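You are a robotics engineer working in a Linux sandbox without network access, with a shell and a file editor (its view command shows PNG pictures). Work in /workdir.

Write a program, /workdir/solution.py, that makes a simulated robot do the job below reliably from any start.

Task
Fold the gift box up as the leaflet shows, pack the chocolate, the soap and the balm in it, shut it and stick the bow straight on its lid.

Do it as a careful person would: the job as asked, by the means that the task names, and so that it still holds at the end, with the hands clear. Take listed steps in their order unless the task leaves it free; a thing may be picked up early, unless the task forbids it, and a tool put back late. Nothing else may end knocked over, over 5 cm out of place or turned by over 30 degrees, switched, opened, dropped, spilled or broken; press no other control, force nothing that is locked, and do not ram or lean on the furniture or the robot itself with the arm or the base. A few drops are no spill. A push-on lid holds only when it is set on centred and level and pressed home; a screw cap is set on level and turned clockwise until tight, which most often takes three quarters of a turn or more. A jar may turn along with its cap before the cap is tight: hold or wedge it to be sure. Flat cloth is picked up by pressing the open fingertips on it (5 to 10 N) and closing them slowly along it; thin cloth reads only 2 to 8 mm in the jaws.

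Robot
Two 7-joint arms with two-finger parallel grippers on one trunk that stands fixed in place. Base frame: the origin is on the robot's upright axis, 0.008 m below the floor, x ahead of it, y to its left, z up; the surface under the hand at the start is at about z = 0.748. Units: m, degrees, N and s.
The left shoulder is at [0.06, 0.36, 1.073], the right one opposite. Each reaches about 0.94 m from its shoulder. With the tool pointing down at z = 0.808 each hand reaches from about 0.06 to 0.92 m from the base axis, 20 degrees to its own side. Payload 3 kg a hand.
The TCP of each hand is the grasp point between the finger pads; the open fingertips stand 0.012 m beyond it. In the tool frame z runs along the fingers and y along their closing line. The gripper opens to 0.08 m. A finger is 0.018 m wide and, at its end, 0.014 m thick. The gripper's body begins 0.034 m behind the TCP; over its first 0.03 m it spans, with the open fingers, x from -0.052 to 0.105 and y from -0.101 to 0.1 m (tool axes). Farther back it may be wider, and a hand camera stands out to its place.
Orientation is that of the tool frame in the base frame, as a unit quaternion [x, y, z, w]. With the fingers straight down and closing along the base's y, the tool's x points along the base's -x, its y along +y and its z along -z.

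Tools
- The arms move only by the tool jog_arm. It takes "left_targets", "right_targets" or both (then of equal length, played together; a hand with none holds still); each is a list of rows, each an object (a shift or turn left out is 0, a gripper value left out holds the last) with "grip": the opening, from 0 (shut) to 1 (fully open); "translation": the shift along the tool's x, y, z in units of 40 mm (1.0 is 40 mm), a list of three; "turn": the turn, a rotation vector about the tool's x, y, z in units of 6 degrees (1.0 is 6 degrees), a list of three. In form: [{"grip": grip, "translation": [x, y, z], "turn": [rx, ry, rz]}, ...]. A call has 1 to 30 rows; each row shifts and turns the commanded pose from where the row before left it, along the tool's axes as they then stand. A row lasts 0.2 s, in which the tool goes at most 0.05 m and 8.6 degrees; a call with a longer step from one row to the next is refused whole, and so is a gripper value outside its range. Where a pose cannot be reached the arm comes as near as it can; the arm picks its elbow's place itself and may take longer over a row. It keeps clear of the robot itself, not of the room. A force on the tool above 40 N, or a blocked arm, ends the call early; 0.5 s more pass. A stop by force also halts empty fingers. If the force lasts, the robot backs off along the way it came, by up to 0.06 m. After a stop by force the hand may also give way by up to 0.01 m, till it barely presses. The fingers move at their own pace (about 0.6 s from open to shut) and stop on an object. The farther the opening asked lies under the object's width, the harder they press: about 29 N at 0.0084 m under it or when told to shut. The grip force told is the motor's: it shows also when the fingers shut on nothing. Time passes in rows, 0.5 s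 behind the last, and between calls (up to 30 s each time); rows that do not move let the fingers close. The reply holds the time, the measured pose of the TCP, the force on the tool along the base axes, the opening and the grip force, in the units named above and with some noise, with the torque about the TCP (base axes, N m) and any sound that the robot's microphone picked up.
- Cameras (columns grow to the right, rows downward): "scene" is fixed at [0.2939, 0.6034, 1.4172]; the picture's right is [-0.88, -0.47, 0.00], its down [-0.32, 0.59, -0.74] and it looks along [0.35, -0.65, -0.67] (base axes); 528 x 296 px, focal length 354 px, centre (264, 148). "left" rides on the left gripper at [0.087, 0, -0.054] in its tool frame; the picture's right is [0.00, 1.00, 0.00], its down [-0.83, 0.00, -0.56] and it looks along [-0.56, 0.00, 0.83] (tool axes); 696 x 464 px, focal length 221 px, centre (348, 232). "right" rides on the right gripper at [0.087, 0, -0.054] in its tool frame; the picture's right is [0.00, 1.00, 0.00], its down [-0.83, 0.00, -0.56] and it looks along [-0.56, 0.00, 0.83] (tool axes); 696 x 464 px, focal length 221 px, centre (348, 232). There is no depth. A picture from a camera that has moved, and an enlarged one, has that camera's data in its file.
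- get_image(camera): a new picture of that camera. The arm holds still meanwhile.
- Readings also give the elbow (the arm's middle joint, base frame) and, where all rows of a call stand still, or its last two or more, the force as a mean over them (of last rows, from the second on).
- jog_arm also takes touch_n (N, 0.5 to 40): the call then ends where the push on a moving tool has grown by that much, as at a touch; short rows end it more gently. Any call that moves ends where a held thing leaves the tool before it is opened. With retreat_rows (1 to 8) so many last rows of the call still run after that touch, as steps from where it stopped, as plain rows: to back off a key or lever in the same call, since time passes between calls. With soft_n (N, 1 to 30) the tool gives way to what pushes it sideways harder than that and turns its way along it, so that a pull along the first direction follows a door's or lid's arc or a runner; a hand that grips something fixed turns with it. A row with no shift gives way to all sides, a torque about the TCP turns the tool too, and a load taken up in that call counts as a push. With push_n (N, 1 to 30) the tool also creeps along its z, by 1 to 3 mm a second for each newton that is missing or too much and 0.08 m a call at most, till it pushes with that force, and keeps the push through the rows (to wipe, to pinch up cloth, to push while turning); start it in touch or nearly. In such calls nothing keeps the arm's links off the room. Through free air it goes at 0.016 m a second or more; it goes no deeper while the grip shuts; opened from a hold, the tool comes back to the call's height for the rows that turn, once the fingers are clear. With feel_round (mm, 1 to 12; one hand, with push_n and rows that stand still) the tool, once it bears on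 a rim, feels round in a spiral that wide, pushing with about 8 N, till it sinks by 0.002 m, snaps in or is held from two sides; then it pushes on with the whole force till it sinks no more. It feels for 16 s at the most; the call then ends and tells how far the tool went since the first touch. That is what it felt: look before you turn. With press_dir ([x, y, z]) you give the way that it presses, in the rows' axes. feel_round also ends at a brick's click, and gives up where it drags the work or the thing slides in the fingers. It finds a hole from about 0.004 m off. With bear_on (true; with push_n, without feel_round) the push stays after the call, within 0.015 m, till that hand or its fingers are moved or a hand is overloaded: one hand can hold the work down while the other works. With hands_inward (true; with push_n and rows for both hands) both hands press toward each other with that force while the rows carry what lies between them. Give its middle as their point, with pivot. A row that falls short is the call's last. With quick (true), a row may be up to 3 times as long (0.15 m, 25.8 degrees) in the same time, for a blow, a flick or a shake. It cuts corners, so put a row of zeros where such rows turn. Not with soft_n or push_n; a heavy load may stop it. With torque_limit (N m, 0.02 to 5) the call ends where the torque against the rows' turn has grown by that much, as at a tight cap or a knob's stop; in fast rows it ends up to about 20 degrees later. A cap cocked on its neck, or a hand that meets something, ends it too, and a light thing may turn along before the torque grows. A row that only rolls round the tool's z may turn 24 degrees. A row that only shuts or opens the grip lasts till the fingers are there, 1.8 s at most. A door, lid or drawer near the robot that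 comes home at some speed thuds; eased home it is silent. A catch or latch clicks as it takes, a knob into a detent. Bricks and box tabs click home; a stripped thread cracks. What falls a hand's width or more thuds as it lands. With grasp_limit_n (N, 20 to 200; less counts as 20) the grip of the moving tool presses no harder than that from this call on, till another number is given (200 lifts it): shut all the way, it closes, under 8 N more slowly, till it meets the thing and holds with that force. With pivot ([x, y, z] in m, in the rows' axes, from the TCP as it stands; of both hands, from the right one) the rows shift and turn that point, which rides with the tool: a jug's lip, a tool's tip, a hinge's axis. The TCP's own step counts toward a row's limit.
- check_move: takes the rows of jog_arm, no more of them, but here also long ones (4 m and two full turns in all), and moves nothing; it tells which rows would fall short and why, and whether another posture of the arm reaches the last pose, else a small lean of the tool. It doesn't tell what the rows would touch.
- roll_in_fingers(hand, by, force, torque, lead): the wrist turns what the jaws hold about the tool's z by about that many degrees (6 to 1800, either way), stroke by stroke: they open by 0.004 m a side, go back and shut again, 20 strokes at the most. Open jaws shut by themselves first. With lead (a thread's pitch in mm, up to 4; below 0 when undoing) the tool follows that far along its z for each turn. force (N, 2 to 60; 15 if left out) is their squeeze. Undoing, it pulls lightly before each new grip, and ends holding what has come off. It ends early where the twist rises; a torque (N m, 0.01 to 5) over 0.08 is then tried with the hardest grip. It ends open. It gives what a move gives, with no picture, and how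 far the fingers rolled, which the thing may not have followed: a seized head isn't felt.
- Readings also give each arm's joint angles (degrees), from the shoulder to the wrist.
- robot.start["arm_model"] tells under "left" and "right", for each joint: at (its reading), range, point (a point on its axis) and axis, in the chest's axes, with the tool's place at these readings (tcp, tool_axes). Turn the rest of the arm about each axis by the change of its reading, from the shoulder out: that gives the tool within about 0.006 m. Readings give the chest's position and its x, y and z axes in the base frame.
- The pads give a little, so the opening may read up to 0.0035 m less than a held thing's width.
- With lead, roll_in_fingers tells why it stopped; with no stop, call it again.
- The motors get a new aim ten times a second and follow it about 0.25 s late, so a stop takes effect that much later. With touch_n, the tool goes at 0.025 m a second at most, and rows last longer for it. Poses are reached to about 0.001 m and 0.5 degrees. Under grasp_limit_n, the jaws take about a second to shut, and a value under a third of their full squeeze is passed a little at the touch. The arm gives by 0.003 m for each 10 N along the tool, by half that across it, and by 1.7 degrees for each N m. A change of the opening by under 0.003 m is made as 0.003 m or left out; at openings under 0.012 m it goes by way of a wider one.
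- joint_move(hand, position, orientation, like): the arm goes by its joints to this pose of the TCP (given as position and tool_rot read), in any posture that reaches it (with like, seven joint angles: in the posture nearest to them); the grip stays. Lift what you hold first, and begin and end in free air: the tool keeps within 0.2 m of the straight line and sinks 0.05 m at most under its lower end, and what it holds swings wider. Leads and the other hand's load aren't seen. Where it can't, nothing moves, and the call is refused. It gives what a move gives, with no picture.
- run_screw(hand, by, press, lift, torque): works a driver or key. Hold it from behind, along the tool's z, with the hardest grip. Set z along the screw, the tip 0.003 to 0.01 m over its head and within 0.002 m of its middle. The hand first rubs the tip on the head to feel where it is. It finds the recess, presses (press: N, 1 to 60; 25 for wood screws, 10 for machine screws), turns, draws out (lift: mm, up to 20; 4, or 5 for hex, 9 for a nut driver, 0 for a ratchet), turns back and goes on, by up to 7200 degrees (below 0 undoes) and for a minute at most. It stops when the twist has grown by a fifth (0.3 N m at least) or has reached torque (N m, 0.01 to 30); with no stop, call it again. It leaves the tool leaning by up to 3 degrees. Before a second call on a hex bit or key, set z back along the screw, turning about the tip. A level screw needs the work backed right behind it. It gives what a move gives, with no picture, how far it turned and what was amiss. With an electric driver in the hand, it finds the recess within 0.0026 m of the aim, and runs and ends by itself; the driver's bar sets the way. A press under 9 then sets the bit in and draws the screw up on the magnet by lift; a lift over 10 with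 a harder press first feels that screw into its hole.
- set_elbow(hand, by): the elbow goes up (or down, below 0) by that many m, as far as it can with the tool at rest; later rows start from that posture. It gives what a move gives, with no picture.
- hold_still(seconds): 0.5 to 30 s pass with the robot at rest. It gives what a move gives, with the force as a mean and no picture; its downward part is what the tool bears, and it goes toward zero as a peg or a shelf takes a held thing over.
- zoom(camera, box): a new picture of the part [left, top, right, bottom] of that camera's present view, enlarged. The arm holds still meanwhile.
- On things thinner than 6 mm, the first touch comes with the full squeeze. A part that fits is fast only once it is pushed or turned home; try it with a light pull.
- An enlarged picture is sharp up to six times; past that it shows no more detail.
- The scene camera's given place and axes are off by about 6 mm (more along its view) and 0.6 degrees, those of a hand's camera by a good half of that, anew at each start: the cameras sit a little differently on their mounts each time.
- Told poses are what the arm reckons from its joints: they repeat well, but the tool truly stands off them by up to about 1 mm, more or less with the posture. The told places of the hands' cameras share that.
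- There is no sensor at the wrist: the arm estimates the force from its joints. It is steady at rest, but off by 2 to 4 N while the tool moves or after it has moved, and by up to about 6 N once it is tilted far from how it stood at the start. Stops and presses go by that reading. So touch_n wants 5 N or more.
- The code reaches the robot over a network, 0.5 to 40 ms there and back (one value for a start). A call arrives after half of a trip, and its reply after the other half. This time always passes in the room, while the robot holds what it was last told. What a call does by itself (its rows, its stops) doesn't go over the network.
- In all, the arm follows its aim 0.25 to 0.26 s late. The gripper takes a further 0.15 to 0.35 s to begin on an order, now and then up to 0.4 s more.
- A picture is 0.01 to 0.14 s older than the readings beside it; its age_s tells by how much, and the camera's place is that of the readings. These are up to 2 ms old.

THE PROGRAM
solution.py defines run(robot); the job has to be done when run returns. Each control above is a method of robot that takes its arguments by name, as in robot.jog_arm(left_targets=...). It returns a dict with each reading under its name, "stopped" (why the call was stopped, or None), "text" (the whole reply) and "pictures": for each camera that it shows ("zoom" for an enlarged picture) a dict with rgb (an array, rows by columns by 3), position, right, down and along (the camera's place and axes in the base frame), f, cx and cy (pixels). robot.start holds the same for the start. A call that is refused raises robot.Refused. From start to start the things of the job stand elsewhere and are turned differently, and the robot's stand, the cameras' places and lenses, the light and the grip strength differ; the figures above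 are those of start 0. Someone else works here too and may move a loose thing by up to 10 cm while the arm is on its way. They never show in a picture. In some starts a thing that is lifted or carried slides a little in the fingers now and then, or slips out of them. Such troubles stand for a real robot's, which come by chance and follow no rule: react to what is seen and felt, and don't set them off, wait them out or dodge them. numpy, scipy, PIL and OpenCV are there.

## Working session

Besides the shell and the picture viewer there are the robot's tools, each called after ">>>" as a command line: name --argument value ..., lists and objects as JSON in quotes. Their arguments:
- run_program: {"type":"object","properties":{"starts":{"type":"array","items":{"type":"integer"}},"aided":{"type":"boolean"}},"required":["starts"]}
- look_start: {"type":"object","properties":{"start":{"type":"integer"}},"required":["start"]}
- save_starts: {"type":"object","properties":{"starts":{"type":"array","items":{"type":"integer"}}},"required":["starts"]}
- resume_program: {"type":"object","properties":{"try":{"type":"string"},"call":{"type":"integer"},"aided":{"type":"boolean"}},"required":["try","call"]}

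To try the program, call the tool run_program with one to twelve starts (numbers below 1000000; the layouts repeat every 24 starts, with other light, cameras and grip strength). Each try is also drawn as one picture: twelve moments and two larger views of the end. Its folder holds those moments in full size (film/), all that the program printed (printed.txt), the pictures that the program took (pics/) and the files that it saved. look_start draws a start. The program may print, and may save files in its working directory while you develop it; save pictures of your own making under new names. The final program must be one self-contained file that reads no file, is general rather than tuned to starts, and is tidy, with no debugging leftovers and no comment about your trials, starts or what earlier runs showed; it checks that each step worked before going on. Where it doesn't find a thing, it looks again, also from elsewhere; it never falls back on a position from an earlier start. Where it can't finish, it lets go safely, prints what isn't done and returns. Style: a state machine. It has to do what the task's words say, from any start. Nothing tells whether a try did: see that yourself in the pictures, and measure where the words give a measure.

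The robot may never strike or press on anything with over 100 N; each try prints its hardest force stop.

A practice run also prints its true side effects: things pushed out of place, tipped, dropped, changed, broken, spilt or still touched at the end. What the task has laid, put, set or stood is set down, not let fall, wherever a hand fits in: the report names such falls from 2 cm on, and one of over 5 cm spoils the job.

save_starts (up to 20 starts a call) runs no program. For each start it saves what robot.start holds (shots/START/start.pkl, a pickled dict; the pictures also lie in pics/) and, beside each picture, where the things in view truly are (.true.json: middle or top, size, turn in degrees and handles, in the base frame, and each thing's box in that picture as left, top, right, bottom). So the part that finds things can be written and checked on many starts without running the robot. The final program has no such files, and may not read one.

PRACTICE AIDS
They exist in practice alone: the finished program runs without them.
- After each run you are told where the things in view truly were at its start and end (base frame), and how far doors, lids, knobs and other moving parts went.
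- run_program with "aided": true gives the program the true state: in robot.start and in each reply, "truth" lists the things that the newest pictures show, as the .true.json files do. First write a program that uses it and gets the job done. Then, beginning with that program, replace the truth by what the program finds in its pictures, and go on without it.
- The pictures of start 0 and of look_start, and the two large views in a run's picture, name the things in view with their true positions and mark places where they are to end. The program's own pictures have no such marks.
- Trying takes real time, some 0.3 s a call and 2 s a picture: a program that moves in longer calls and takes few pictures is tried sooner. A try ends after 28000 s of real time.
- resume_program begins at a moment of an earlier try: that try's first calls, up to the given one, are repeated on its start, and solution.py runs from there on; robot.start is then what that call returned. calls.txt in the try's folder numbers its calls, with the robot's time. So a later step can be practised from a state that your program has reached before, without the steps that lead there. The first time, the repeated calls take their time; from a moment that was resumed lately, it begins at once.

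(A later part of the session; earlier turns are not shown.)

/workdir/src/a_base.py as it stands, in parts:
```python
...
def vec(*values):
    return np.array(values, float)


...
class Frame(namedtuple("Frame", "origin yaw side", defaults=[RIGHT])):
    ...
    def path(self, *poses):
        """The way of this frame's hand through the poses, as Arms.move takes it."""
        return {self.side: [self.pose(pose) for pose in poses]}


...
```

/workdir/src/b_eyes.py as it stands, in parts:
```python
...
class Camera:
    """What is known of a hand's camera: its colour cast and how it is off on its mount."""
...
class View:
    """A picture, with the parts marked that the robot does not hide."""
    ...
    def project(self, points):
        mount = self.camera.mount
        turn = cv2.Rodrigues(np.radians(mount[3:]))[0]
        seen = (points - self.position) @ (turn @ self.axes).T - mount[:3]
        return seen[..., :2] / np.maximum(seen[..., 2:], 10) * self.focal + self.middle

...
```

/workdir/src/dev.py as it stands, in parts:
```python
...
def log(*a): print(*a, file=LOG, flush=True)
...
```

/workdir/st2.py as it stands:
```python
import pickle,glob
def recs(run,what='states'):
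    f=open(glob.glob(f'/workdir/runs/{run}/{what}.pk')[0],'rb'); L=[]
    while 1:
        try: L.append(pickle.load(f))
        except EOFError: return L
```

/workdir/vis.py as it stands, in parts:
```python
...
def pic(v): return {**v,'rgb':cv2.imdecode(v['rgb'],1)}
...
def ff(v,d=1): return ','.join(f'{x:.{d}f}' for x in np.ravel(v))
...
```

>>> run_program --starts '[48,49,51,52,53,54]' --aided true

```text
start 48: the program ran to its end; ended at 413 s after 267 calls; force stops 1, the hardest at 40 N; side effects: none; picture: runs/062_start48/film.png
truly, at the start (base frame, m): gift box middle [0.557, 0.116, 0.748], turned -117.0 degrees; chocolate middle [0.628, -0.334, 0.763], turned -2.0 degrees; gift box inside top [0.56, 0.114, 0.749], turned -117.0 degrees; soap middle [0.541, -0.346, 0.764], turned -2.0 degrees; balm middle [0.544, -0.251, 0.764], turned -2.0 degrees; bow middle [0.619, -0.179, 0.767], turned -2.0 degrees; gift box left outer wall middle [0.609, 0.22, 0.748], turned to -0.0 degrees (shut 90.0, open 0.0); gift box left wall top middle [0.624, 0.248, 0.748], turned to 0.0 degrees (shut 90.0, open 0.0); gift box left back ear middle [0.681, 0.174, 0.748], turned to 0.0 degrees (shut 90.0, open 0.0); gift box left inner wall middle [0.638, 0.277, 0.748], turned to 0.0 degrees (shut 90.0, open 0.0); gift box left front ear middle [0.531, 0.251, 0.748], turned to -0.0 degrees (shut 90.0, open 0.0); gift box back wall middle [0.634, 0.077, 0.748], turned to -0.0 degrees (shut 90.0, open 0.0); gift board middle [0.587, -0.263, 0.751], turned -2.0 degrees; gift box front wall middle [0.481, 0.155, 0.748], turned to 0.0 degrees (shut 90.0, open 0.0); gift box left lid wing middle [0.756, 0.127, 0.748], turned to 0.0 degrees (shut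 90.0, open 0.0); gift box lid middle [0.709, 0.039, 0.748], turned to -0.0 degrees (shut 90.0, open 0.0)
truly, at the end (base frame, m): gift box middle [0.57, 0.042, 0.748], turned -88.0 degrees; chocolate middle [0.573, 0.073, 0.757], turned -89.0 degrees; gift box inside top [0.574, 0.043, 0.749], turned -88.0 degrees; soap middle [0.549, 0.019, 0.758], turned -89.0 degrees; balm middle [0.599, 0.015, 0.758], turned 0.0 degrees; bow middle [0.619, -0.179, 0.767], turned -2.0 degrees; gift board middle [0.587, -0.263, 0.751], turned -2.0 degrees; gift box left lid wing middle [0.652, 0.145, 0.857], turned to -1.3 degrees (shut 90.0, open 0.0); gift box right lid wing middle [0.657, -0.055, 0.858], turned to 1.3 degrees (shut 90.0, open 0.0); gift box left wall top middle [0.567, 0.126, 0.808], turned to 89.5 degrees (shut 90.0, open 0.0); gift box right wall top middle [0.572, -0.041, 0.808], turned to 91.2 degrees (shut 90.0, open 0.0); gift box left outer wall middle [0.567, 0.128, 0.778], turned to 89.6 degrees (shut 90.0, open 0.0); gift box right outer wall middle [0.572, -0.044, 0.778], turned to 89.6 degrees (shut 90.0, open 0.0); gift box left inner wall middle [0.567, 0.124, 0.779], turned to 90.8 degrees (shut 90.0, open 0.0); gift box right inner wall middle [0.572, -0.039, 0.779], turned to 88.9 degrees (shut 90.0, open 0.0); gift box left back ear middle [0.599, 0.127, 0.777], turned to 89.5 degrees (shut 90.0, open 0.0)
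truly, parts that move: gift box left outer wall turns from 90 (shut) to 0 (open) degrees: -0 at the start, -1.3 to 90.4 on the way, 89.6 at the end; gift box left wall top turns from 90 (shut) to 0 (open) degrees: 0 at the start, 0 to 103.5 on the way, 89.5 at the end; gift box left back ear turns from 90 (shut) to 0 (open) degrees: 0 at the start, -1.2 to 144.9 on the way, 89.5 at the end; gift box left inner wall turns from 90 (shut) to 0 (open) degrees: 0 at the start, 0 to 105.6 on the way, 90.8 at the end; gift box left front ear turns from 90 (shut) to 0 (open) degrees: -0 at the start, -0.1 to 137.6 on the way, 89.5 at the end; gift box back wall turns from 90 (shut) to 0 (open) degrees: -0 at the start, -0.7 to 141.6 on the way, 89.3 at the end; gift box front wall turns from 90 (shut) to 0 (open) degrees: 0 at the start, -3.9 to 90.5 on the way, 90 at the end; gift box left lid wing turns from 90 (shut) to 0 (open) degrees: 0 at the start, -2.4 to 0 on the way, -1.3 at the end
slide_blank: stopped in row 8 (right hand): the force on the tool passed its limit at 40 N (the readings are from after the stop); the commanded pose is now the measured one
fold_wings: stopped (left hand): the arm was blocked; the commanded pose is now the measured one
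fold_wings: stopped in row 1 (left hand): the arm was blocked (forearm on something outside); the commanded pose is now the measured one
fold_wings: stopped (left hand): the arm was blocked; the commanded pose is now the measured one
fold_wings: stopped (left hand): the arm was blocked; the commanded pose is now the measured one
Not done: shut the lid, stick the bow on

start 49: the program ran to its end; ended at 586 s after 387 calls; force stops 0; side effects: none; picture: runs/062_start49/film.png
truly, at the start (base frame, m): gift box middle [0.582, 0.228, 0.732], turned -92.0 degrees; chocolate middle [0.728, -0.093, 0.747], turned 100.0 degrees; gift box inside top [0.586, 0.228, 0.733], turned -92.0 degrees; soap middle [0.758, -0.175, 0.748], turned 100.0 degrees; balm middle [0.664, -0.191, 0.748], turned 100.0 degrees; bow middle [0.578, -0.132, 0.751], turned 100.0 degrees; gift box back wall middle [0.669, 0.226, 0.732], turned to -0.0 degrees (shut 90.0, open 0.0); gift box left back ear middle [0.67, 0.334, 0.732], turned to 0.0 degrees (shut 90.0, open 0.0); gift box left outer wall middle [0.586, 0.344, 0.732], turned to -0.0 degrees (shut 90.0, open 0.0); gift box lid middle [0.753, 0.223, 0.732], turned to -0.0 degrees (shut 90.0, open 0.0); gift box right back ear middle [0.664, 0.118, 0.732], turned to 0.0 degrees (shut 90.0, open 0.0); gift box front wall middle [0.497, 0.231, 0.732], turned to 0.0 degrees (shut 90.0, open 0.0); gift box right outer wall middle [0.579, 0.112, 0.732], turned to -0.0 degrees (shut 90.0, open 0.0); gift box left wall top middle [0.587, 0.376, 0.732], turned to 0.0 degrees (shut 90.0, open 0.0); gift box left lid wing middle [0.758, 0.323, 0.732], turned to 0.0 degrees (shut 90.0, open 0.0); gift box left front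 ear middle [0.501, 0.339, 0.732], turned to -0.0 degrees (shut 90.0, open 0.0)
truly, at the end (base frame, m): bow middle [0.56, 0.152, 0.803], turned 89.0 degrees; gift board middle [0.667, -0.147, 0.735], turned 100.0 degrees; gift box left wall top middle [0.554, 0.255, 0.792], turned to 90.5 degrees (shut 90.0, open 0.0); gift box right wall top middle [0.566, 0.088, 0.792], turned to 88.5 degrees (shut 90.0, open 0.0); gift box left outer wall middle [0.554, 0.258, 0.763], turned to 89.6 degrees (shut 90.0, open 0.0); gift box left lid wing middle [0.555, 0.25, 0.768], turned to 88.6 degrees (shut 90.0, open 0.0); gift box left inner wall middle [0.555, 0.253, 0.763], turned to 89.3 degrees (shut 90.0, open 0.0); gift box right outer wall middle [0.566, 0.086, 0.763], turned to 89.6 degrees (shut 90.0, open 0.0); gift box right lid wing middle [0.565, 0.094, 0.768], turned to 89.0 degrees (shut 90.0, open 0.0); gift box right inner wall middle [0.565, 0.091, 0.763], turned to 90.8 degrees (shut 90.0, open 0.0); gift box lid middle [0.561, 0.172, 0.79], turned to 91.5 degrees (shut 90.0, open 0.0); gift box front wall middle [0.504, 0.168, 0.762], turned to 89.4 degrees (shut 90.0, open 0.0); gift box tuck flap middle [0.506, 0.168, 0.761], turned to 88.1 degrees (shut 90.0, open 0.0); gift box back wall middle [0.616, 0.176, 0.762], turned to 90.7 degrees (shut 90.0, open 0.0)
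truly, parts that move: gift box back wall turns from 90 (shut) to 0 (open) degrees: -0 at the start, -1 to 141.2 on the way, 90.7 at the end; gift box left back ear turns from 90 (shut) to 0 (open) degrees: 0 at the start, -1.2 to 142.3 on the way, 89.5 at the end; gift box left outer wall turns from 90 (shut) to 0 (open) degrees: -0 at the start, -1.3 to 90.4 on the way, 89.6 at the end; gift box lid turns from 90 (shut) to 0 (open) degrees: -0 at the start, -53.2 to 91.5 on the way, 91.5 at the end; gift box right back ear turns from 90 (shut) to 0 (open) degrees: 0 at the start, -4.3 to 143.5 on the way, 89.5 at the end; gift box front wall turns from 90 (shut) to 0 (open) degrees: 0 at the start, -4.2 to 90.1 on the way, 89.4 at the end; gift box right outer wall turns from 90 (shut) to 0 (open) degrees: -0 at the start, -1.5 to 90.4 on the way, 89.6 at the end; gift box left wall top turns from 90 (shut) to 0 (open) degrees: 0 at the start, 0 to 104.1 on the way, 90.5 at the end
press_bow: the bow does not stick

start 51: the program ran to its end; ended at 322 s after 196 calls; force stops 4, the hardest at 50 N; side effects: none; picture: runs/062_start51/film.png
truly, at the start (base frame, m): gift box middle [0.592, 0.191, 0.737], turned -92.0 degrees; chocolate middle [0.597, -0.226, 0.752], turned -82.0 degrees; gift box inside top [0.596, 0.191, 0.738], turned -92.0 degrees; soap middle [0.57, -0.143, 0.753], turned -82.0 degrees; balm middle [0.664, -0.13, 0.752], turned -82.0 degrees; bow middle [0.748, -0.192, 0.755], turned -82.0 degrees; gift box front wall middle [0.506, 0.194, 0.737], turned to 0.0 degrees (shut 90.0, open 0.0); gift box right front ear middle [0.503, 0.086, 0.737], turned to -0.0 degrees (shut 90.0, open 0.0); gift box right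 outer wall middle [0.588, 0.075, 0.737], turned to -0.0 degrees (shut 90.0, open 0.0); gift box back wall middle [0.678, 0.188, 0.737], turned to -0.0 degrees (shut 90.0, open 0.0); gift box left front ear middle [0.511, 0.302, 0.737], turned to -0.0 degrees (shut 90.0, open 0.0); gift box left outer wall middle [0.596, 0.307, 0.737], turned to -0.0 degrees (shut 90.0, open 0.0); gift box right wall top middle [0.586, 0.043, 0.737], turned to 0.0 degrees (shut 90.0, open 0.0); gift board middle [0.66, -0.174, 0.74], turned -82.0 degrees; gift box left wall top middle [0.597, 0.339, 0.737], turned to 0.0 degrees (shut 90.0, open 0.0); gift box right back ear middle [0.672, 0.08, 0.737], turned to 0.0 degrees (shut 90.0, open 0.0)
truly, at the end (base frame, m): gift box middle [0.632, 0.184, 0.737], turned -100.0 degrees; chocolate middle [0.597, -0.226, 0.752], turned -82.0 degrees; gift box inside top [0.636, 0.184, 0.738], turned -100.0 degrees; soap middle [0.57, -0.143, 0.753], turned -82.0 degrees; balm middle [0.664, -0.13, 0.752], turned -82.0 degrees; bow middle [0.748, -0.192, 0.755], turned -82.0 degrees; gift box right inner wall middle [0.614, 0.081, 0.808], turned to 15.2 degrees (shut 90.0, open 0.0); gift box right wall top middle [0.61, 0.061, 0.784], turned to 67.9 degrees (shut 90.0, open 0.0); gift box right lid wing middle [0.686, 0.075, 0.852], turned to 25.1 degrees (shut 90.0, open 0.0); gift box left inner wall middle [0.663, 0.362, 0.738], turned to 0.8 degrees (shut 90.0, open 0.0); gift board middle [0.66, -0.174, 0.74], turned -82.0 degrees; gift box left lid wing middle [0.73, 0.268, 0.85], turned to 0.0 degrees (shut 90.0, open 0.0); gift box left front ear middle [0.579, 0.303, 0.759], turned to -0.2 degrees (shut 90.0, open 0.0); gift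 box left wall top middle [0.658, 0.33, 0.737], turned to 0.8 degrees (shut 90.0, open 0.0); gift box right outer wall middle [0.613, 0.08, 0.759], turned to 47.9 degrees (shut 90.0, open 0.0); gift box right front ear middle [0.563, 0.107, 0.774], turned to 79.0 degrees (shut 90.0, open 0.0)
truly, parts that move: gift box front wall turns from 90 (shut) to 0 (open) degrees: 0 at the start, -3.9 to 91.1 on the way, 52.4 at the end; gift box right front ear turns from 90 (shut) to 0 (open) degrees: -0 at the start, -0 to 136.6 on the way, 79 at the end; gift box right outer wall turns from 90 (shut) to 0 (open) degrees: -0 at the start, -3.2 to 90.8 on the way, 47.9 at the end; gift box back wall turns from 90 (shut) to 0 (open) degrees: -0 at the start, -0.6 to 142 on the way, 74 at the end; gift box left front ear turns from 90 (shut) to 0 (open) degrees: -0 at the start, -0.2 to -0 on the way, -0.2 at the end; gift box left outer wall turns from 90 (shut) to 0 (open) degrees: -0 at the start, -1.6 to 1.8 on the way, 0 at the end; gift box right wall top turns from 90 (shut) to 0 (open) degrees: 0 at the start, -0.1 to 129.8 on the way, 67.9 at the end; gift box left wall top turns from 90 (shut) to 0 (open) degrees: 0 at the start, 0 to 1.1 on the way, 0.8 at the end
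lock_side: stopped in row 4 (right hand): the force on the tool passed its limit at 44 N (the readings are from after the stop); the commanded pose is now the measured one
lock_side: stopped in row 1 (right hand): the force on the tool passed its limit at 49 N (the readings are from after the stop); the commanded pose is now the measured one
lock_side: stopped in row 1 (right hand): the force on the tool passed its limit at 50 N (the readings are from after the stop); the commanded pose is now the measured one
lock_side: stopped in row 1 (right hand): the force on the tool passed its limit at 50 N (the readings are from after the stop); the commanded pose is now the measured one
Not done: fold the box, pack the chocolate, pack the soap, pack the balm, shut the lid, stick the bow on

start 52: the program ran to its end; ended at 419 s after 282 calls; force stops 1, the hardest at 40 N; side effects: none; picture: runs/062_start52/film.png
truly, at the start (base frame, m): gift box middle [0.582, 0.233, 0.746], turned -92.0 degrees; chocolate middle [0.572, -0.167, 0.761], turned -105.0 degrees; gift box inside top [0.586, 0.233, 0.747], turned -92.0 degrees; soap middle [0.579, -0.08, 0.762], turned -105.0 degrees; balm middle [0.671, -0.104, 0.761], turned -105.0 degrees; bow middle [0.725, -0.194, 0.764], turned -105.0 degrees; gift board middle [0.651, -0.143, 0.749], turned -105.0 degrees; gift box back wall middle [0.668, 0.23, 0.746], turned to -0.0 degrees (shut 90.0, open 0.0); gift box left back ear middle [0.671, 0.338, 0.746], turned to 0.0 degrees (shut 90.0, open 0.0); gift box right back ear middle [0.663, 0.122, 0.746], turned to 0.0 degrees (shut 90.0, open 0.0); gift box left outer wall middle [0.587, 0.349, 0.746], turned to -0.0 degrees (shut 90.0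, open 0.0); gift box right outer wall middle [0.578, 0.117, 0.746], turned to -0.0 degrees (shut 90.0, open 0.0); gift box front wall middle [0.497, 0.237, 0.746], turned to 0.0 degrees (shut 90.0, open 0.0); gift box lid middle [0.753, 0.227, 0.746], turned to -0.0 degrees (shut 90.0, open 0.0); gift box left wall top middle [0.588, 0.381, 0.746], turned to 0.0 degrees (shut 90.0, open 0.0); gift box right wall top middle [0.577, 0.085, 0.746], turned to 0.0 degrees (shut 90.0, open 0.0)
truly, at the end (base frame, m): gift box middle [0.569, 0.154, 0.746], turned -86.0 degrees; chocolate middle [0.57, 0.187, 0.755], turned -87.0 degrees; gift box inside top [0.573, 0.154, 0.747], turned -86.0 degrees; soap middle [0.55, 0.129, 0.756], turned -87.0 degrees; balm middle [0.675, -0.097, 0.761], turned -105.0 degrees; bow middle [0.725, -0.194, 0.764], turned -105.0 degrees; gift board middle [0.651, -0.143, 0.749], turned -105.0 degrees; gift box left lid wing middle [0.644, 0.26, 0.855], turned to -1.3 degrees (shut 90.0, open 0.0); gift box right lid wing middle [0.658, 0.06, 0.856], turned to 1.3 degrees (shut 90.0, open 0.0); gift box left wall top middle [0.563, 0.237, 0.806], turned to 88.2 degrees (shut 90.0, open 0.0); gift box right wall top middle [0.575, 0.07, 0.806], turned to 90.3 degrees (shut 90.0, open 0.0); gift box left outer wall middle [0.563, 0.24, 0.776], turned to 89.6 degrees (shut 90.0, open 0.0); gift box right outer wall middle [0.575, 0.068, 0.776], turned to 89.6 degrees (shut 90.0, open 0.0); gift box left inner wall middle [0.563, 0.235, 0.777], turned to 92.1 degrees (shut 90.0, open 0.0); gift box right inner wall middle [0.575, 0.073, 0.776], turned to 89.8 degrees (shut 90.0, open 0.0); gift box left back ear middle [0.594, 0.239, 0.774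], turned to 89.5 degrees (shut 90.0, open 0.0)
truly, parts that move: gift box back wall turns from 90 (shut) to 0 (open) degrees: -0 at the start, -0.7 to 142.5 on the way, 90.5 at the end; gift box left back ear turns from 90 (shut) to 0 (open) degrees: 0 at the start, -1.1 to 144.5 on the way, 89.5 at the end; gift box right back ear turns from 90 (shut) to 0 (open) degrees: 0 at the start, -6.1 to 142.7 on the way, 89.5 at the end; gift box left outer wall turns from 90 (shut) to 0 (open) degrees: -0 at the start, -1.6 to 90.4 on the way, 89.6 at the end; gift box right outer wall turns from 90 (shut) to 0 (open) degrees: -0 at the start, -1.9 to 90.4 on the way, 89.6 at the end; gift box front wall turns from 90 (shut) to 0 (open) degrees: 0 at the start, -4 to 90.4 on the way, 90 at the end; gift box lid turns from 90 (shut) to 0 (open) degrees: -0 at the start, -53.3 to 25.5 on the way, -28.9 at the end; gift box left wall top turns from 90 (shut) to 0 (open) degrees: 0 at the start, 0 to 103.8 on the way, 88.2 at the end
pick_gift: the fingers met something beside the chocolate
pick_gift: the fingers met something beside the chocolate
pick_gift: the balm is no longer where it was
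pick_gift: the balm is no longer where it was
Not done: pack the balm, shut the lid, stick the bow on

start 53: the program ran to its end; ended at 437 s after 297 calls; force stops 0; side effects: none; picture: runs/062_start53/film.png
truly, at the start (base frame, m): gift box middle [0.632, 0.195, 0.737], turned -72.0 degrees; chocolate middle [0.581, -0.19, 0.752], turned -80.0 degrees; gift box inside top [0.636, 0.196, 0.738], turned -72.0 degrees; soap middle [0.551, -0.108, 0.753], turned -80.0 degrees; balm middle [0.645, -0.092, 0.752], turned -80.0 degrees; bow middle [0.731, -0.152, 0.755], turned -80.0 degrees; gift box left outer wall middle [0.596, 0.305, 0.737], turned to -0.0 degrees (shut 90.0, open 0.0); gift box left wall top middle [0.586, 0.336, 0.737], turned to 0.0 degrees (shut 90.0, open 0.0); gift box left front ear middle [0.518, 0.271, 0.737], turned to -0.0 degrees (shut 90.0, open 0.0); gift box left inner wall middle [0.576, 0.366, 0.737], turned to 0.0 degrees (shut 90.0, open 0.0); gift box left back ear middle [0.679, 0.324, 0.737], turned to 0.0 degrees (shut 90.0, open 0.0); gift box front wall middle [0.551, 0.168, 0.737], turned to 0.0 degrees (shut 90.0, open 0.0); gift box back wall middle [0.714, 0.222, 0.737], turned to -0.0 degrees (shut 90.0, open 0.0); gift box left lid wing middle [0.765, 0.344, 0.737], turned to 0.0 degrees (shut 90.0, open 0.0); gift box lid middle [0.794, 0.248, 0.737], turned to -0.0 degrees (shut 90.0, open 0.0); gift box right front ear middle [0.585, 0.066, 0.737], turned to -0.0 degrees (shut 90.0, open 0.0)
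truly, at the end (base frame, m): gift box middle [0.569, 0.143, 0.737], turned -86.0 degrees; chocolate middle [0.57, 0.175, 0.746], turned -86.0 degrees; gift box inside top [0.573, 0.143, 0.738], turned -86.0 degrees; soap middle [0.551, 0.118, 0.747], turned -88.0 degrees; balm middle [0.645, -0.092, 0.752], turned -80.0 degrees; bow middle [0.731, -0.152, 0.755], turned -80.0 degrees; gift board middle [0.642, -0.136, 0.74], turned -80.0 degrees; gift box right lid wing middle [0.657, 0.049, 0.847], turned to 1.4 degrees (shut 90.0, open 0.0); gift box left lid wing middle [0.644, 0.248, 0.846], turned to -1.4 degrees (shut 90.0, open 0.0); gift box right wall top middle [0.575, 0.059, 0.797], turned to 88.0 degrees (shut 90.0, open 0.0); gift box left wall top middle [0.563, 0.226, 0.797], turned to 93.3 degrees (shut 90.0, open 0.0); gift box right outer wall middle [0.575, 0.057, 0.767], turned to 89.6 degrees (shut 90.0, open 0.0); gift box left outer wall middle [0.563, 0.229, 0.767], turned to 89.6 degrees (shut 90.0, open 0.0); gift box right inner wall middle [0.575, 0.062, 0.767], turned to 91.7 degrees (shut 90.0, open 0.0); gift box left inner wall middle [0.563, 0.224, 0.767], turned to 87.0 degrees (shut 90.0, open 0.0); gift box left back ear middle [0.594, 0.228, 0.765], turned to 89.5 degrees (shut 90.0, open 0.0)
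truly, parts that move: gift box left outer wall turns from 90 (shut) to 0 (open) degrees: -0 at the start, -1.3 to 90.4 on the way, 89.6 at the end; gift box left wall top turns from 90 (shut) to 0 (open) degrees: 0 at the start, 0 to 103.8 on the way, 93.3 at the end; gift box left front ear turns from 90 (shut) to 0 (open) degrees: -0 at the start, -0.1 to 137.5 on the way, 89.5 at the end; gift box left inner wall turns from 90 (shut) to 0 (open) degrees: 0 at the start, 0 to 103.3 on the way, 87 at the end; gift box left back ear turns from 90 (shut) to 0 (open) degrees: 0 at the start, -1.1 to 142.5 on the way, 89.5 at the end; gift box front wall turns from 90 (shut) to 0 (open) degrees: 0 at the start, -4 to 90.4 on the way, 90 at the end; gift box back wall turns from 90 (shut) to 0 (open) degrees: -0 at the start, -0.6 to 141.8 on the way, 90.3 at the end; gift box left lid wing turns from 90 (shut) to 0 (open) degrees: 0 at the start, -1.7 to 0 on the way, -1.4 at the end
pick_gift: the balm is no longer where it was
pick_gift: the balm is no longer where it was
pick_gift: the balm is no longer where it was
pick_gift: the balm is no longer where it was
Not done: pack the balm, shut the lid, stick the bow on

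start 54: the program ran to its end; ended at 280 s after 170 calls; force stops 4, the hardest at 43 N; side effects: none; picture: runs/062_start54/film.png
truly, at the start (base frame, m): gift box middle [0.598, 0.089, 0.737], turned -93.0 degrees; chocolate middle [0.616, -0.305, 0.752], turned -97.0 degrees; gift box inside top [0.602, 0.088, 0.738], turned -93.0 degrees; soap middle [0.611, -0.218, 0.753], turned -97.0 degrees; balm middle [0.705, -0.229, 0.752], turned -97.0 degrees; bow middle [0.772, -0.31, 0.755], turned -97.0 degrees; gift box front wall middle [0.512, 0.092, 0.737], turned to 0.0 degrees (shut 90.0, open 0.0); gift box right front ear middle [0.509, -0.016, 0.737], turned to -0.0 degrees (shut 90.0, open 0.0); gift box left front ear middle [0.518, 0.2, 0.737], turned to -0.0 degrees (shut 90.0, open 0.0); gift box right outer wall middle [0.593, -0.027, 0.737], turned to -0.0 degrees (shut 90.0, open 0.0); gift box right wall top middle [0.591, -0.06, 0.737], turned to 0.0 degrees (shut 90.0, open 0.0); gift box left outer wall middle [0.603, 0.204, 0.737], turned to -0.0 degrees (shut 90.0, open 0.0); gift box right inner wall middle [0.59, -0.091, 0.737], turned to 0.0 degrees (shut 90.0, open 0.0); gift box back wall middle [0.684, 0.085, 0.737], turned to -0.0 degrees (shut 90.0, open 0.0); gift box left wall top middle [0.604, 0.237, 0.737], turned to 0.0 degrees (shut 90.0, open 0.0); gift box right back ear middle [0.677, -0.023, 0.737], turned to 0.0 degrees (shut 90.0, open 0.0)
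truly, at the end (base frame, m): gift box middle [0.632, 0.076, 0.737], turned -103.0 degrees; chocolate middle [0.616, -0.305, 0.752], turned -97.0 degrees; gift box inside top [0.636, 0.075, 0.738], turned -103.0 degrees; soap middle [0.611, -0.218, 0.753], turned -97.0 degrees; balm middle [0.705, -0.229, 0.752], turned -97.0 degrees; bow middle [0.772, -0.31, 0.755], turned -97.0 degrees; gift box right wall top middle [0.602, -0.054, 0.776], turned to 42.1 degrees (shut 90.0, open 0.0); gift box right lid wing middle [0.679, -0.035, 0.851], turned to 26.1 degrees (shut 90.0, open 0.0); gift box right inner wall middle [0.607, -0.033, 0.797], turned to 60.8 degrees (shut 90.0, open 0.0); gift box left inner wall middle [0.671, 0.252, 0.737], turned to -0.0 degrees (shut 90.0, open 0.0); gift box left lid wing middle [0.733, 0.156, 0.85], turned to -1.0 degrees (shut 90.0, open 0.0); gift box left front ear middle [0.584, 0.197, 0.759], turned to -0.1 degrees (shut 90.0, open 0.0); gift box left wall top middle [0.664, 0.22, 0.737], turned to -0.0 degrees (shut 90.0, open 0.0); gift box right outer wall middle [0.608, -0.031, 0.756], turned to 37.9 degrees (shut 90.0, open 0.0); gift board middle [0.691, -0.27, 0.74], turned -97.0 degrees; gift box right front ear middle [0.56, 0.002, 0.774], turned to 80.0 degrees (shut 90.0, open 0.0)
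truly, parts that move: gift box front wall turns from 90 (shut) to 0 (open) degrees: 0 at the start, -4.4 to 90.7 on the way, 52.4 at the end; gift box right front ear turns from 90 (shut) to 0 (open) degrees: -0 at the start, -0 to 137.8 on the way, 80 at the end; gift box left front ear turns from 90 (shut) to 0 (open) degrees: -0 at the start, -0.1 to -0 on the way, -0.1 at the end; gift box right outer wall turns from 90 (shut) to 0 (open) degrees: -0 at the start, -1.8 to 90.8 on the way, 37.9 at the end; gift box right wall top turns from 90 (shut) to 0 (open) degrees: 0 at the start, 0 to 81.8 on the way, 42.1 at the end; gift box left outer wall turns from 90 (shut) to 0 (open) degrees: -0 at the start, -1.6 to 0.6 on the way, 0 at the end; gift box right inner wall turns from 90 (shut) to 0 (open) degrees: 0 at the start, 0 to 110.6 on the way, 60.8 at the end; gift box back wall turns from 90 (shut) to 0 (open) degrees: -0 at the start, -1.1 to 141.5 on the way, 72.4 at the end
lock_side: stopped in row 1 (right hand): the force on the tool passed its limit at 43 N (the readings are from after the stop); the commanded pose is now the measured one
lock_side: stopped in row 8 (right hand): the force on the tool passed its limit at 40 N (the readings are from after the stop); the commanded pose is now the measured one
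lock_side: stopped in row 8 (right hand): the force on the tool passed its limit at 40 N (the readings are from after the stop); the commanded pose is now the measured one
lock_side: stopped in row 1 (right hand): the force on the tool passed its limit at 43 N (the readings are from after the stop); the commanded pose is now the measured one
Not done: fold the box, pack the chocolate, pack the soap, pack the balm, shut the lid, stick the bow on
```

```bash
cd /workdir && cat > sb.sh <<'E'
#!/bin/bash
# sb.sh RUN [before] [nth] [after]: log around the nth setback
f=$(ls runs/$1*/log.txt); n=$(grep -n SETBACK $f | sed -n "${3:-1}p" | cut -d: -f1); a=$((n-${2:-8})); [ $a -lt 1 ] && a=1
echo "== $1"; sed -n "$a,$((n+${4:-1}))p" $f | cut -c1-150
E
chmod +x sb.sh; ./sb.sh 062_start48 11; ./sb.sh 062_start48 3 2; ./sb.sh 062_start51 16;  ./sb.sh 062_start54 16; ./sb.sh 062_start52 5; ./sb.sh 062_start52 5 3; ./sb.sh 062_start53 4; sed -n '/^insert_wings/,$p' runs/062_start49/log.txt | cut -c1-150
```

```text
== 062_start48
survey 0.0
  fit#0 0.99 d[0,0 y0] err[1,0,0 y-0]
  see#0 edge 0.51 73,-99,-1 y26
  see#0 board 0.71 325,199,-1 y-65
  see#0 chocolate 0.82 err[0,-3 y-0]
  see#0 soap 0.78 err[1,-5 y-1]
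  see#0 balm 1.00 err[-1,0 y0]
slide_blank 5.7
  down 15.2  | -1,0,0 y0 L[153,67,13]F[-1,0,7]w0.0 R[154,68,13]F[3,-1,10]w0.0
   ! 17.3 stopped in row 8 (right hand): the force on the tool passed its limit at 40 N (the reading
SETBACK stopped in row 8 (right hand): the force on the tool passed its limit at 40 N (the readings are from after the stop); the commanded pose is no
  last 17.3  | 15,-26,0 y15 L[152,2,13]F[1,2,-1]w0.0 R[147,75,13]F[1,-1,0]w0.0
== 062_start48
  see#25 balm 1.00 err[-1,-1 y0]
fold_wings 385.0
   ! 395.6 stopped (left hand): the arm was blocked; the commanded pose is now the measured one
SETBACK stopped (left hand): the arm was blocked; the commanded pose is now the measured one
  last 395.6 lid=-29 | -1,0,0 y0 L[305,-38,215]F[-1,2,0]w60.5 R[291,-40,230]F[2,-2,-2]w79.4
== 062_start51
  fit#3 0.95 d[-2,2 y-0] err[0,2,0 y0] back=85/84 lid=90/90 fe=76/79 be=89/94
raise_side 132.1
  scoop 136.0 b=74 rbe=54 ri=10 ro=17 rt=10 | -3,3,0 y1
  raised 142.3 b=62 rbe=88 rfe=86 ri=1 ro=87 rt=2 | -1,0,0 y-0
  fit#4 0.91 d[0,1 y-0] err[1,1,0 y0] back=67/62 lid=69/68 o=44/87
right_back 142.3
  back 148.4 b=60 lid=2 rbe=54 ro=34 rw=25 | -2,0,0 y1
lock_side 148.4
  105 154.9 rbe=90 rfe=89 ri=74 ro=89 rt=32 | -2,0,0 y1 R[72,-7,61]F[-1,1,1]w39.8
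  shut 166.0 b=63 rfe=102 ri=112 ro=91 rt=22 | -1,0,0 y1 R[71,-5,52]F[-14,-3,34]w27.1
  shut 173.5 rt=25 | -1,0,0 y1 R[72,-6,52]F[-12,-3,36]w26.8
  shut 181.8 b=65 rfe=90 ri=128 rt=48 | -1,0,0 y1 R[82,-5,43]F[2,-3,22]w7.0
  seat 182.7  | -1,0,0 y1 R[82,-5,41]F[4,-4,29]w7.2
  seat 184.9  | -1,0,0 y1 R[82,-5,42]F[0,2,1]w6.5
  seat 186.1  | -1,0,0 y1 R[82,-5,38]F[5,-1,25]w6.3
   ! 187.4 stopped in row 4 (right hand): the force on the tool passed its limit at 44 N (the reading
SETBACK stopped in row 4 (right hand): the force on the tool passed its limit at 44 N (the readings are from after the stop); the commanded pose is no
  last 187.4  | -1,0,0 y1 L[60,-56,47]F[-1,-1,2]w1.8 R[82,-4,38]F[1,0,6]w6.3
== 062_start54
  fit#2 0.96 d[1,2 y0] err[0,0,0 y-0] front=48/49 back=77/77 lid=88/88
  pinch 95.2 lo=0 | 0,0,0 y0 L[60,-87,35]F[-2,-1,1]w2.0
fold_ears 96.9
  fe 106.6 f=90 rfe=138 | 0,1,0 y0 R[82,-29,43]F[2,-2,2]w0.0
  be 125.5 b=92 rbe=94 rfe=80 | -8,5,0 y4 R[86,56,42]F[15,2,5]w19.4
  ears 128.3 b=84 lid=8 | -1,1,0 y0
  fit#3 0.97 d[-1,1 y0] err[0,0,0 y-0] back=84/84 lid=92/92 fe=79/80 be=97/94
raise_side 128.3
  scoop 132.5 b=74 rbe=52 ri=9 ro=17 rt=10 | -2,3,0 y1
  raised 139.0 b=62 rbe=88 rfe=85 ri=1 ro=87 rt=1 | -1,2,0 y0
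  fit#4 0.93 d[0,1 y0] err[1,-1,0 y-0] back=62/62 lid=71/70 o=43/87
right_back 139.0
  back 145.3 lid=6 rbe=52 ro=33 rw=26 | -2,2,0 y0
lock_side 145.3
  105 152.3 rbe=91 rfe=90 ri=81 ro=90 rt=27 | -1,1,0 y0 R[73,-8,61]F[-1,-2,2]w37.2
   ! 156.9 stopped in row 1 (right hand): the force on the tool passed its limit at 43 N (the reading
SETBACK stopped in row 1 (right hand): the force on the tool passed its limit at 43 N (the readings are from after the stop); the commanded pose is no
  last 156.9 rfe=104 ri=111 rt=17 | -2,2,0 y0 L[61,-55,46]F[-2,0,5]w1.8 R[71,-6,54]F[-2,-2,1]w29.7
== 062_start52
  see#13 soap 0.85 err[-1,1 y0]
  see#13 balm 1.00 err[1,-1 y0]
pick_gift 310.4
  see#14 chocolate 0.72 err[0,0 y-0]
  see#15 chocolate 0.71 err[0,0 y-0]
SETBACK the fingers met something beside the chocolate
  last 317.3  | 0,0,0 y-0 L[287,-42,230]F[-2,3,2]w59.8 R[311,46,36]F[-1,0,1]w61.9
== 062_start52
seek_gift 391.3
  see#33 balm 1.00 err[2,-1 y0]
pick_gift 394.8
  see#34 balm 0.99 err[1,-1 y0]
  see#35 balm 0.67
SETBACK the balm is no longer where it was
  last 397.9  | -1,1,0 y-0 L[288,-40,230]F[-2,3,0]w79.8 R[258,87,51]F[-1,1,0]w66.0
== 062_start53
  see#23 balm 1.00 err[1,-2 y0]
pick_gift 381.3
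  see#24 balm 1.00 err[0,-3 y0]
  see#25 balm 0.75
SETBACK the balm is no longer where it was
  last 384.3 rt=88 | 0,1,0 y0 L[277,-41,230]F[3,0,0]w59.6 R[240,59,52]F[1,0,0]w65.9
insert_wings 425.7
  fit#26 0.87 d[0,1 y-0] err[0,3,1 y0] lid=69/68
  in 436.5 lw=116 rw=107 | -2,-2,-1 y1 L[72,79,154]F[-3,0,0]w50.0 R[71,80,155]F[-3,-1,-1]w50.0
  roll 439.1 lid=-3 lw=112 | -2,-7,-1 y-0 L[69,39,159]F[-3,0,-1]w52.6 R[68,39,159]F[-3,-2,-3]w53.0
  roll 440.9 lid=23 lw=115 | -2,-7,-1 y-0 L[63,1,145]F[-5,0,1]w55.9 R[63,1,145]F[-2,-2,-2]w56.0
  roll 442.7 lid=48 | -2,-5,-1 y-0 L[63,-29,116]F[-3,0,1]w55.9 R[63,-30,116]F[-2,-2,-2]w56.0
  down 452.4 lw=88 rw=89 | -7,-5,-1 y-1 L[91,-50,79]F[-2,1,1]w55.7 R[91,-49,79]F[-2,0,-2]w56.0
  off 455.7 lid=52 | -7,-5,-1 y-1
shut_lid 455.7
  fit#31 0.92 d[-7,-5 y-1] err[0,1,1 y-0] lid=144/144 tuck=59/60
  cup 479.9 b=91 lid=67 tuck=109 | 1,1,-1 y0 R[-30,-42,93]F[0,-1,0]w32.1
  p168 482.5 lid=76 tuck=101 | 0,-4,-1 y2 R[-30,-65,79]F[0,1,2]w45.2
  p176 483.6 lid=85 tuck=94 | 0,-4,-1 y2 R[-30,-67,65]F[1,-2,2]w45.2
  p180 484.4 lid=89 tuck=91 | 0,-4,-1 y2 R[-30,-67,58]F[0,-1,2]w45.2
  p182 485.1 lid=91 tuck=89 | 0,-4,-1 y2 R[-30,-67,55]F[0,-2,2]w45.2
  off 496.8  | 0,-4,-1 y2
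  fit#32 0.91 d[-1,-3 y2] err[-1,1,1 y0] lid=179/182 tuck=95/88 w=88/89 w=88/89
begin_bow 498.8
inspect_lid 504.6
  fit#33 0.90 d[0,0 y-0] err[-1,0,1 y0]
  see#33 bow 0.24
seek_gift 506.5
  see#34 bow 0.47
  see#35 bow 0.92 err[2,-1 y0]
pick_gift 510.2
  see#36 bow 0.91 err[0,1 y0]
  see#37 bow 0.75 err[0,2 y0]
  bow 517.3  | 1,0,-1 y-0 R[294,-7,25]F[0,-2,0]w46.0
lay_bow 518.2
  touch 523.2  | 1,0,-1 y-0 R[20,0,77]F[0,-1,0]w46.0
    bow 20,2,70 y180 t2
inspect_lid 525.0
  fit#38 0.88 d[0,0 y0] err[-1,0,1 y0]
  see#38 bow 0.72 err[0,1 y0]
press_bow 526.4
  press 534.2  | 0,0,-1 y-0 R[19,0,94]F[5,-5,20]w0.0
    bow 19,2,70 y-179 t2
  fit#39 0.89 d[8,0 y-0] err[0,0,1 y0]
  see#39 bow 0.74 err[0,1 y0]
SETBACK the bow does not stick
  last 542.1  | 0,0,-1 y-0 L[288,-41,230]F[-1,0,1]w79.6 R[12,9,191]F[0,-2,0]w80.0
let_go 542.1
begin_bow 548.2
inspect_lid 550.4
  fit#41 0.90 d[0,0 y0] err[0,0,1 y0]
  see#41 bow 0.74 err[0,1 y0]
pick_gift 553.0
  see#42 bow 0.81 err[-1,2 y0]
  see#43 bow 0.57 err[0,-1 y0]
  bow 561.2  | 0,0,-1 y-0 R[10,3,78]F[1,-1,0]w45.8
lay_bow 562.1
  touch 565.0  | 0,0,-1 y-0 R[20,0,77]F[0,0,-1]w45.8
    bow 19,-2,70 y176 t2
inspect_lid 566.8
  fit#44 0.90 d[0,0 y-0] err[0,0,1 y0]
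  see#44 bow 0.71 err[-1,0 y0]
press_bow 568.3
  press 576.1  | 0,0,-1 y-0 R[20,0,94]F[6,-6,20]w0.0
    bow 20,-2,70 y175 t2
  fit#45 0.90 d[0,0 y-0] err[0,1,1 y-0]
  see#45 bow 0.73 err[-1,0 y0]
END 586.4
    chocolate -31,4,8 y179 t0
    soap 23,-23,9 y179 t0
    balm 26,29,9 y-171 t0
    bow 20,-2,70 y175 t2
```

```bash
cd /workdir && cat > tmp/s1.py <<'E'
import sys; sys.path.insert(0,'/workdir')
from vis import *
run,t0,t1=sys.argv[1],float(sys.argv[2]),float(sys.argv[3]); names=sys.argv[4:]
for r in st2.recs(run):
    if t0<=r['t']<=t1:
        T={t['name']:t for t in r.get('truth') or []}
        print(r['t'],'R',ff(vec(*r['right_position'])*1000,0),'F',ff(r['right_force'],0),'w',round(r['right_width']*1000),*[f"{n[-6:]}:{ff(vec(*T[n]['centre'])*1000,0)} y{T[n].get('yaw')} t{T[n].get('tilt')}" for n in names if n in T],[l for l in r['text'].split('\n') if l.startswith('heard')] or '')
E
python3 tmp/s1.py 062_start49 522 543 bow 'gift box'; python3 tmp/s1.py 062_start49 564 586 bow 'gift box'; python3 tmp/s1.py 062_start52 312 362 chocolate | awk '{print $1,$3,$5,$8,$9}' | uniq -f3;  python3 - <<'E'
import sys; sys.path.insert(0,'/workdir')
import st2
for r in st2.recs('062_start48'):
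    if 394<r['t']<400: print(r['t'],r['left_elbow'],r['left_joint angles'],r['left_position'])
E
```

```text
523.2 R 563,141,810 F -1,0,0 w 46 bow:565,141,803 y94.0 t2 ft box:561,160,732 y-86.0 t0 
524.3 R 562,141,810 F -1,-0,0 w 65 bow:565,141,803 y94.0 t2 ft box:561,160,732 y-86.0 t0 
525.0 R 563,141,842 F -2,-0,0 w 65 bow:565,141,803 y94.0 t2 ft box:561,160,732 y-86.0 t0 
526.4 R 573,142,923 F -0,-1,-0 w 80 bow:565,141,803 y94.0 t2 ft box:561,160,732 y-86.0 t0 
528.4 R 562,141,837 F -1,-0,-0 w 0 bow:565,141,803 y94.0 t2 ft box:561,160,732 y-86.0 t0 
530.7 R 563,142,827 F -6,-6,21 w 0 bow:565,142,803 y94.0 t2 ft box:561,161,732 y-86.0 t0 
534.2 R 563,142,827 F -5,-5,20 w 0 bow:565,142,803 y94.0 t2 ft box:561,161,732 y-86.0 t0 
535.3 R 563,141,843 F -1,-1,-1 w 0 bow:565,141,803 y94.0 t2 ft box:561,160,732 y-86.0 t0 
536.9 R 563,141,843 F -1,-1,-1 w 70 bow:565,141,803 y94.0 t2 ft box:561,160,732 y-86.0 t0 
538.0 R 563,142,812 F -1,-0,1 w 70 bow:565,141,803 y94.0 t2 ft box:561,160,732 y-86.0 t0 
540.3 R 561,163,811 F -1,-1,-0 w 70 bow:564,152,803 y95.0 t2 ft box:561,162,732 y-86.0 t0 
541.2 R 562,151,853 F 0,-1,-1 w 70 bow:564,152,803 y95.0 t2 ft box:561,162,732 y-86.0 t0 
542.1 R 571,152,923 F -2,0,0 w 80 bow:564,152,803 y95.0 t2 ft box:561,162,732 y-86.0 t0 
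565.0 R 563,142,810 F -0,0,-1 w 46 bow:561,143,803 y90.0 t2 ft box:561,162,732 y-86.0 t0 
566.1 R 563,142,810 F -0,0,-1 w 65 bow:561,143,803 y90.0 t2 ft box:561,162,732 y-86.0 t0 
566.8 R 562,142,843 F -1,-1,-1 w 65 bow:561,143,803 y90.0 t2 ft box:561,162,732 y-86.0 t0 
568.3 R 573,143,923 F -0,0,-0 w 80 bow:561,143,803 y90.0 t2 ft box:561,162,732 y-86.0 t0 
570.3 R 563,142,838 F -0,-1,-1 w 0 bow:561,143,803 y90.0 t2 ft box:561,162,732 y-86.0 t0 
572.6 R 563,142,827 F -6,-7,20 w 0 bow:561,143,803 y90.0 t2 ft box:561,162,732 y-86.0 t0 
576.1 R 563,142,827 F -6,-7,20 w 0 bow:561,143,803 y90.0 t2 ft box:561,162,732 y-86.0 t0 
577.2 R 562,142,844 F -1,-0,-0 w 0 bow:561,143,803 y89.0 t2 ft box:561,162,732 y-86.0 t0 
578.6 R 562,142,843 F -1,-1,-1 w 70 bow:561,143,803 y89.0 t2 ft box:561,162,732 y-86.0 t0 
579.7 R 563,142,811 F -1,-0,0 w 70 bow:561,143,803 y89.0 t2 ft box:561,162,732 y-86.0 t0 
582.0 R 561,164,811 F -1,-1,-0 w 70 bow:560,152,803 y89.0 t2 ft box:560,172,732 y-86.0 t0 
582.9 R 562,151,853 F -1,-1,-1 w 70 bow:560,152,803 y89.0 t2 ft box:560,172,732 y-86.0 t0 
584.0 R 572,152,924 F -2,-1,1 w 80 bow:560,152,803 y89.0 t2 ft box:560,172,732 y-86.0 t0 
312.9 638,-156,863 1,1,0 colate:638,-156,761 y-105.0
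360.2 638,-158,770 2,-1,-0 colate:638,-157,761 y-105.0
361.1 638,-157,853 0,0,-2 colate:638,-157,845 y-105.0
395.6 [0.0971, 0.664, 1.187] [-98.7, 69.3, 92.0, 138.9, -45.3, 57.2, -45.6] [0.5231, 0.3449, 0.9627]
396.4 [0.0971, 0.664, 1.187] [-98.6, 69.4, 92.0, 138.9, -45.3, 57.1, -45.4] [0.523, 0.3445, 0.963]
397.5 [0.0971, 0.664, 1.187] [-98.6, 69.4, 92.0, 138.8, -45.3, 57.1, -45.5] [0.5234, 0.3449, 0.9632]
398.2 [0.0971, 0.664, 1.187] [-98.6, 69.4, 92.0, 138.8, -45.3, 57.1, -45.5] [0.5234, 0.345, 0.9632]
399.0 [0.0971, 0.664, 1.187] [-98.6, 69.4, 92.0, 138.8, -45.3, 57.1, -45.5] [0.5234, 0.345, 0.9632]
```

View /workdir/runs/062_start48/film.png

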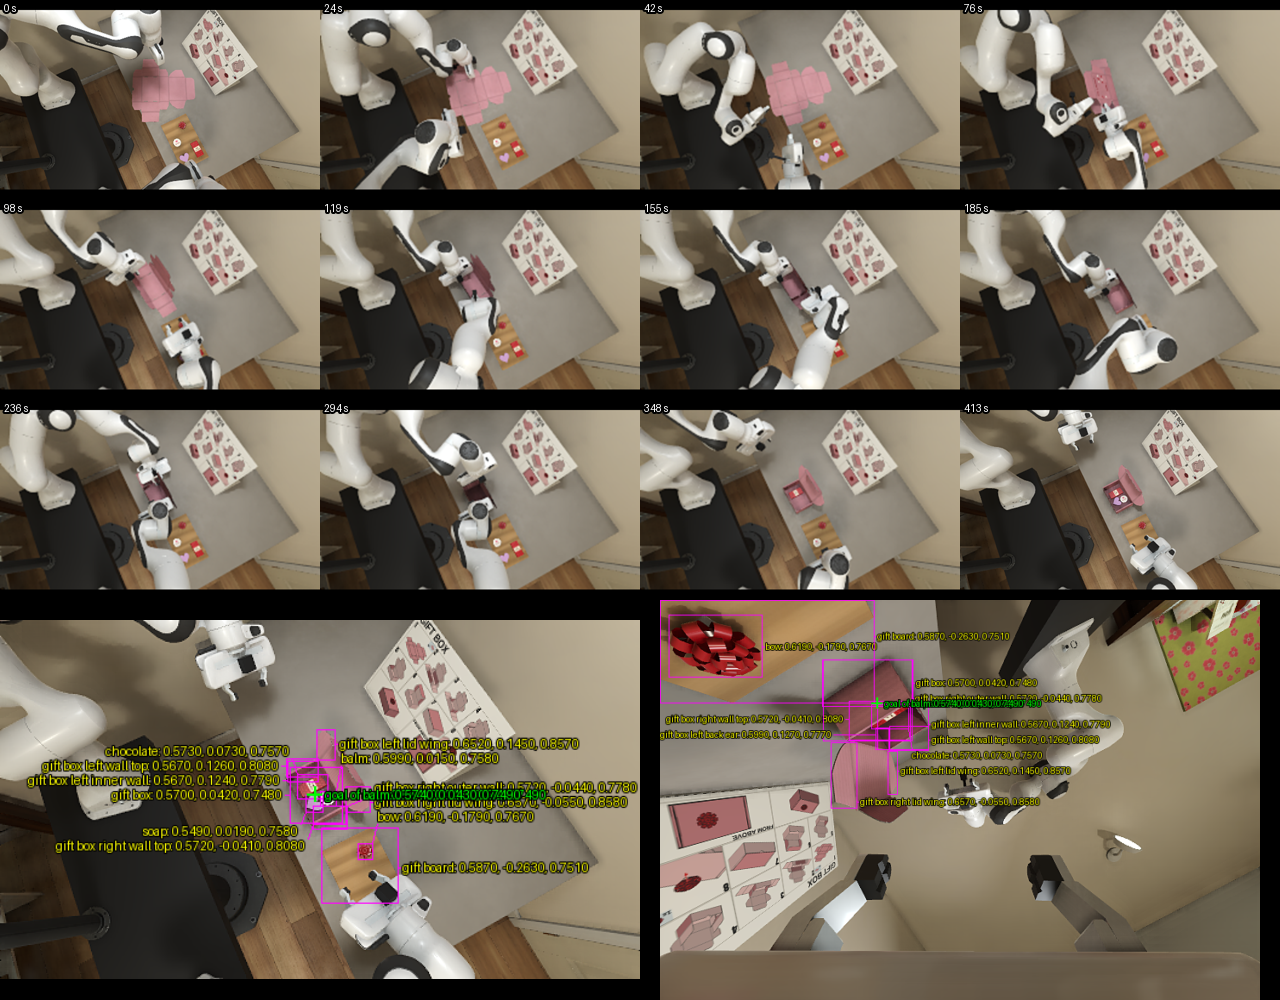

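```bash
cd /workdir && cat > tmp/v8.py <<'E'
import sys,time; sys.path.insert(0,'/workdir')
from vis import *
out=[]
L=st2.recs('062_start48','looks'); l=[l for l in L if l['state']=='fold_wings'][0]
row=[pic(v)['rgb'][...,::-1] for v in l['views']]; out.append(np.hstack(row))
row=[]
for run in ('062_start48','062_start49','062_start54'):
    l=st2.recs(run,'looks')[0]; v=View(Camera(),pic(l['views'][3]),[])
    P=np.stack([*np.meshgrid(np.linspace(1200,272,464),np.linspace(600,-200,400))[::-1],np.zeros((400,464))+8],-1); px=v.project(P).astype(np.float32)
    im=cv2.remap(pic(l['views'][3])['rgb'][...,::-1].copy(),px[...,0],px[...,1],cv2.INTER_LINEAR)
    for y in range(400,1200,100): cv2.line(im,((1200-y)//2,0),((1200-y)//2,400),(0,255,0) if y==700 else (90,90,90),1)
    row.append(im)
out.append(np.hstack(row)); cv2.imwrite('/workdir/tmp/m.png',np.vstack(out))
for f in sorted(glob.glob('/workdir/runs/0[56][127]_*/states.pk')):
    S=st2.recs(f.split('/')[-2]); e=max(S,key=lambda r:r['left_elbow'][1]); g=min(S,key=lambda r:r['right_elbow'][1])
    if S[-1]['t']>300: print(f.split('/')[-2],e['t'],e['left_elbow'],g['right_elbow'])
E
python3 tmp/v8.py
```

```text
057_start2 87.4 [0.0551, 0.6861, 1.0508] [0.2989, -0.579, 1.112]
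061_start37 372.7 [0.061, 0.6808, 1.133] [0.259, -0.615, 1.1182]
061_start39 383.9 [0.074, 0.682, 1.1291] [0.266, -0.6089, 1.1201]
061_start42 101.2 [0.0839, 0.6859, 1.072] [0.2709, -0.6049, 1.119]
062_start48 395.6 [0.0971, 0.664, 1.187] [0.174, -0.6621, 1.1249]
062_start49 396.0 [0.0759, 0.68, 1.1339] [0.2482, -0.6239, 1.1169]
062_start51 291.0 [0.1761, 0.664, 1.0969] [0.2553, -0.5801, 1.2152]
062_start52 94.4 [0.137, 0.67, 1.141] [0.2711, -0.572, 1.2041]
062_start53 94.8 [0.1439, 0.67, 1.134] [0.274, -0.5639, 1.213]
```

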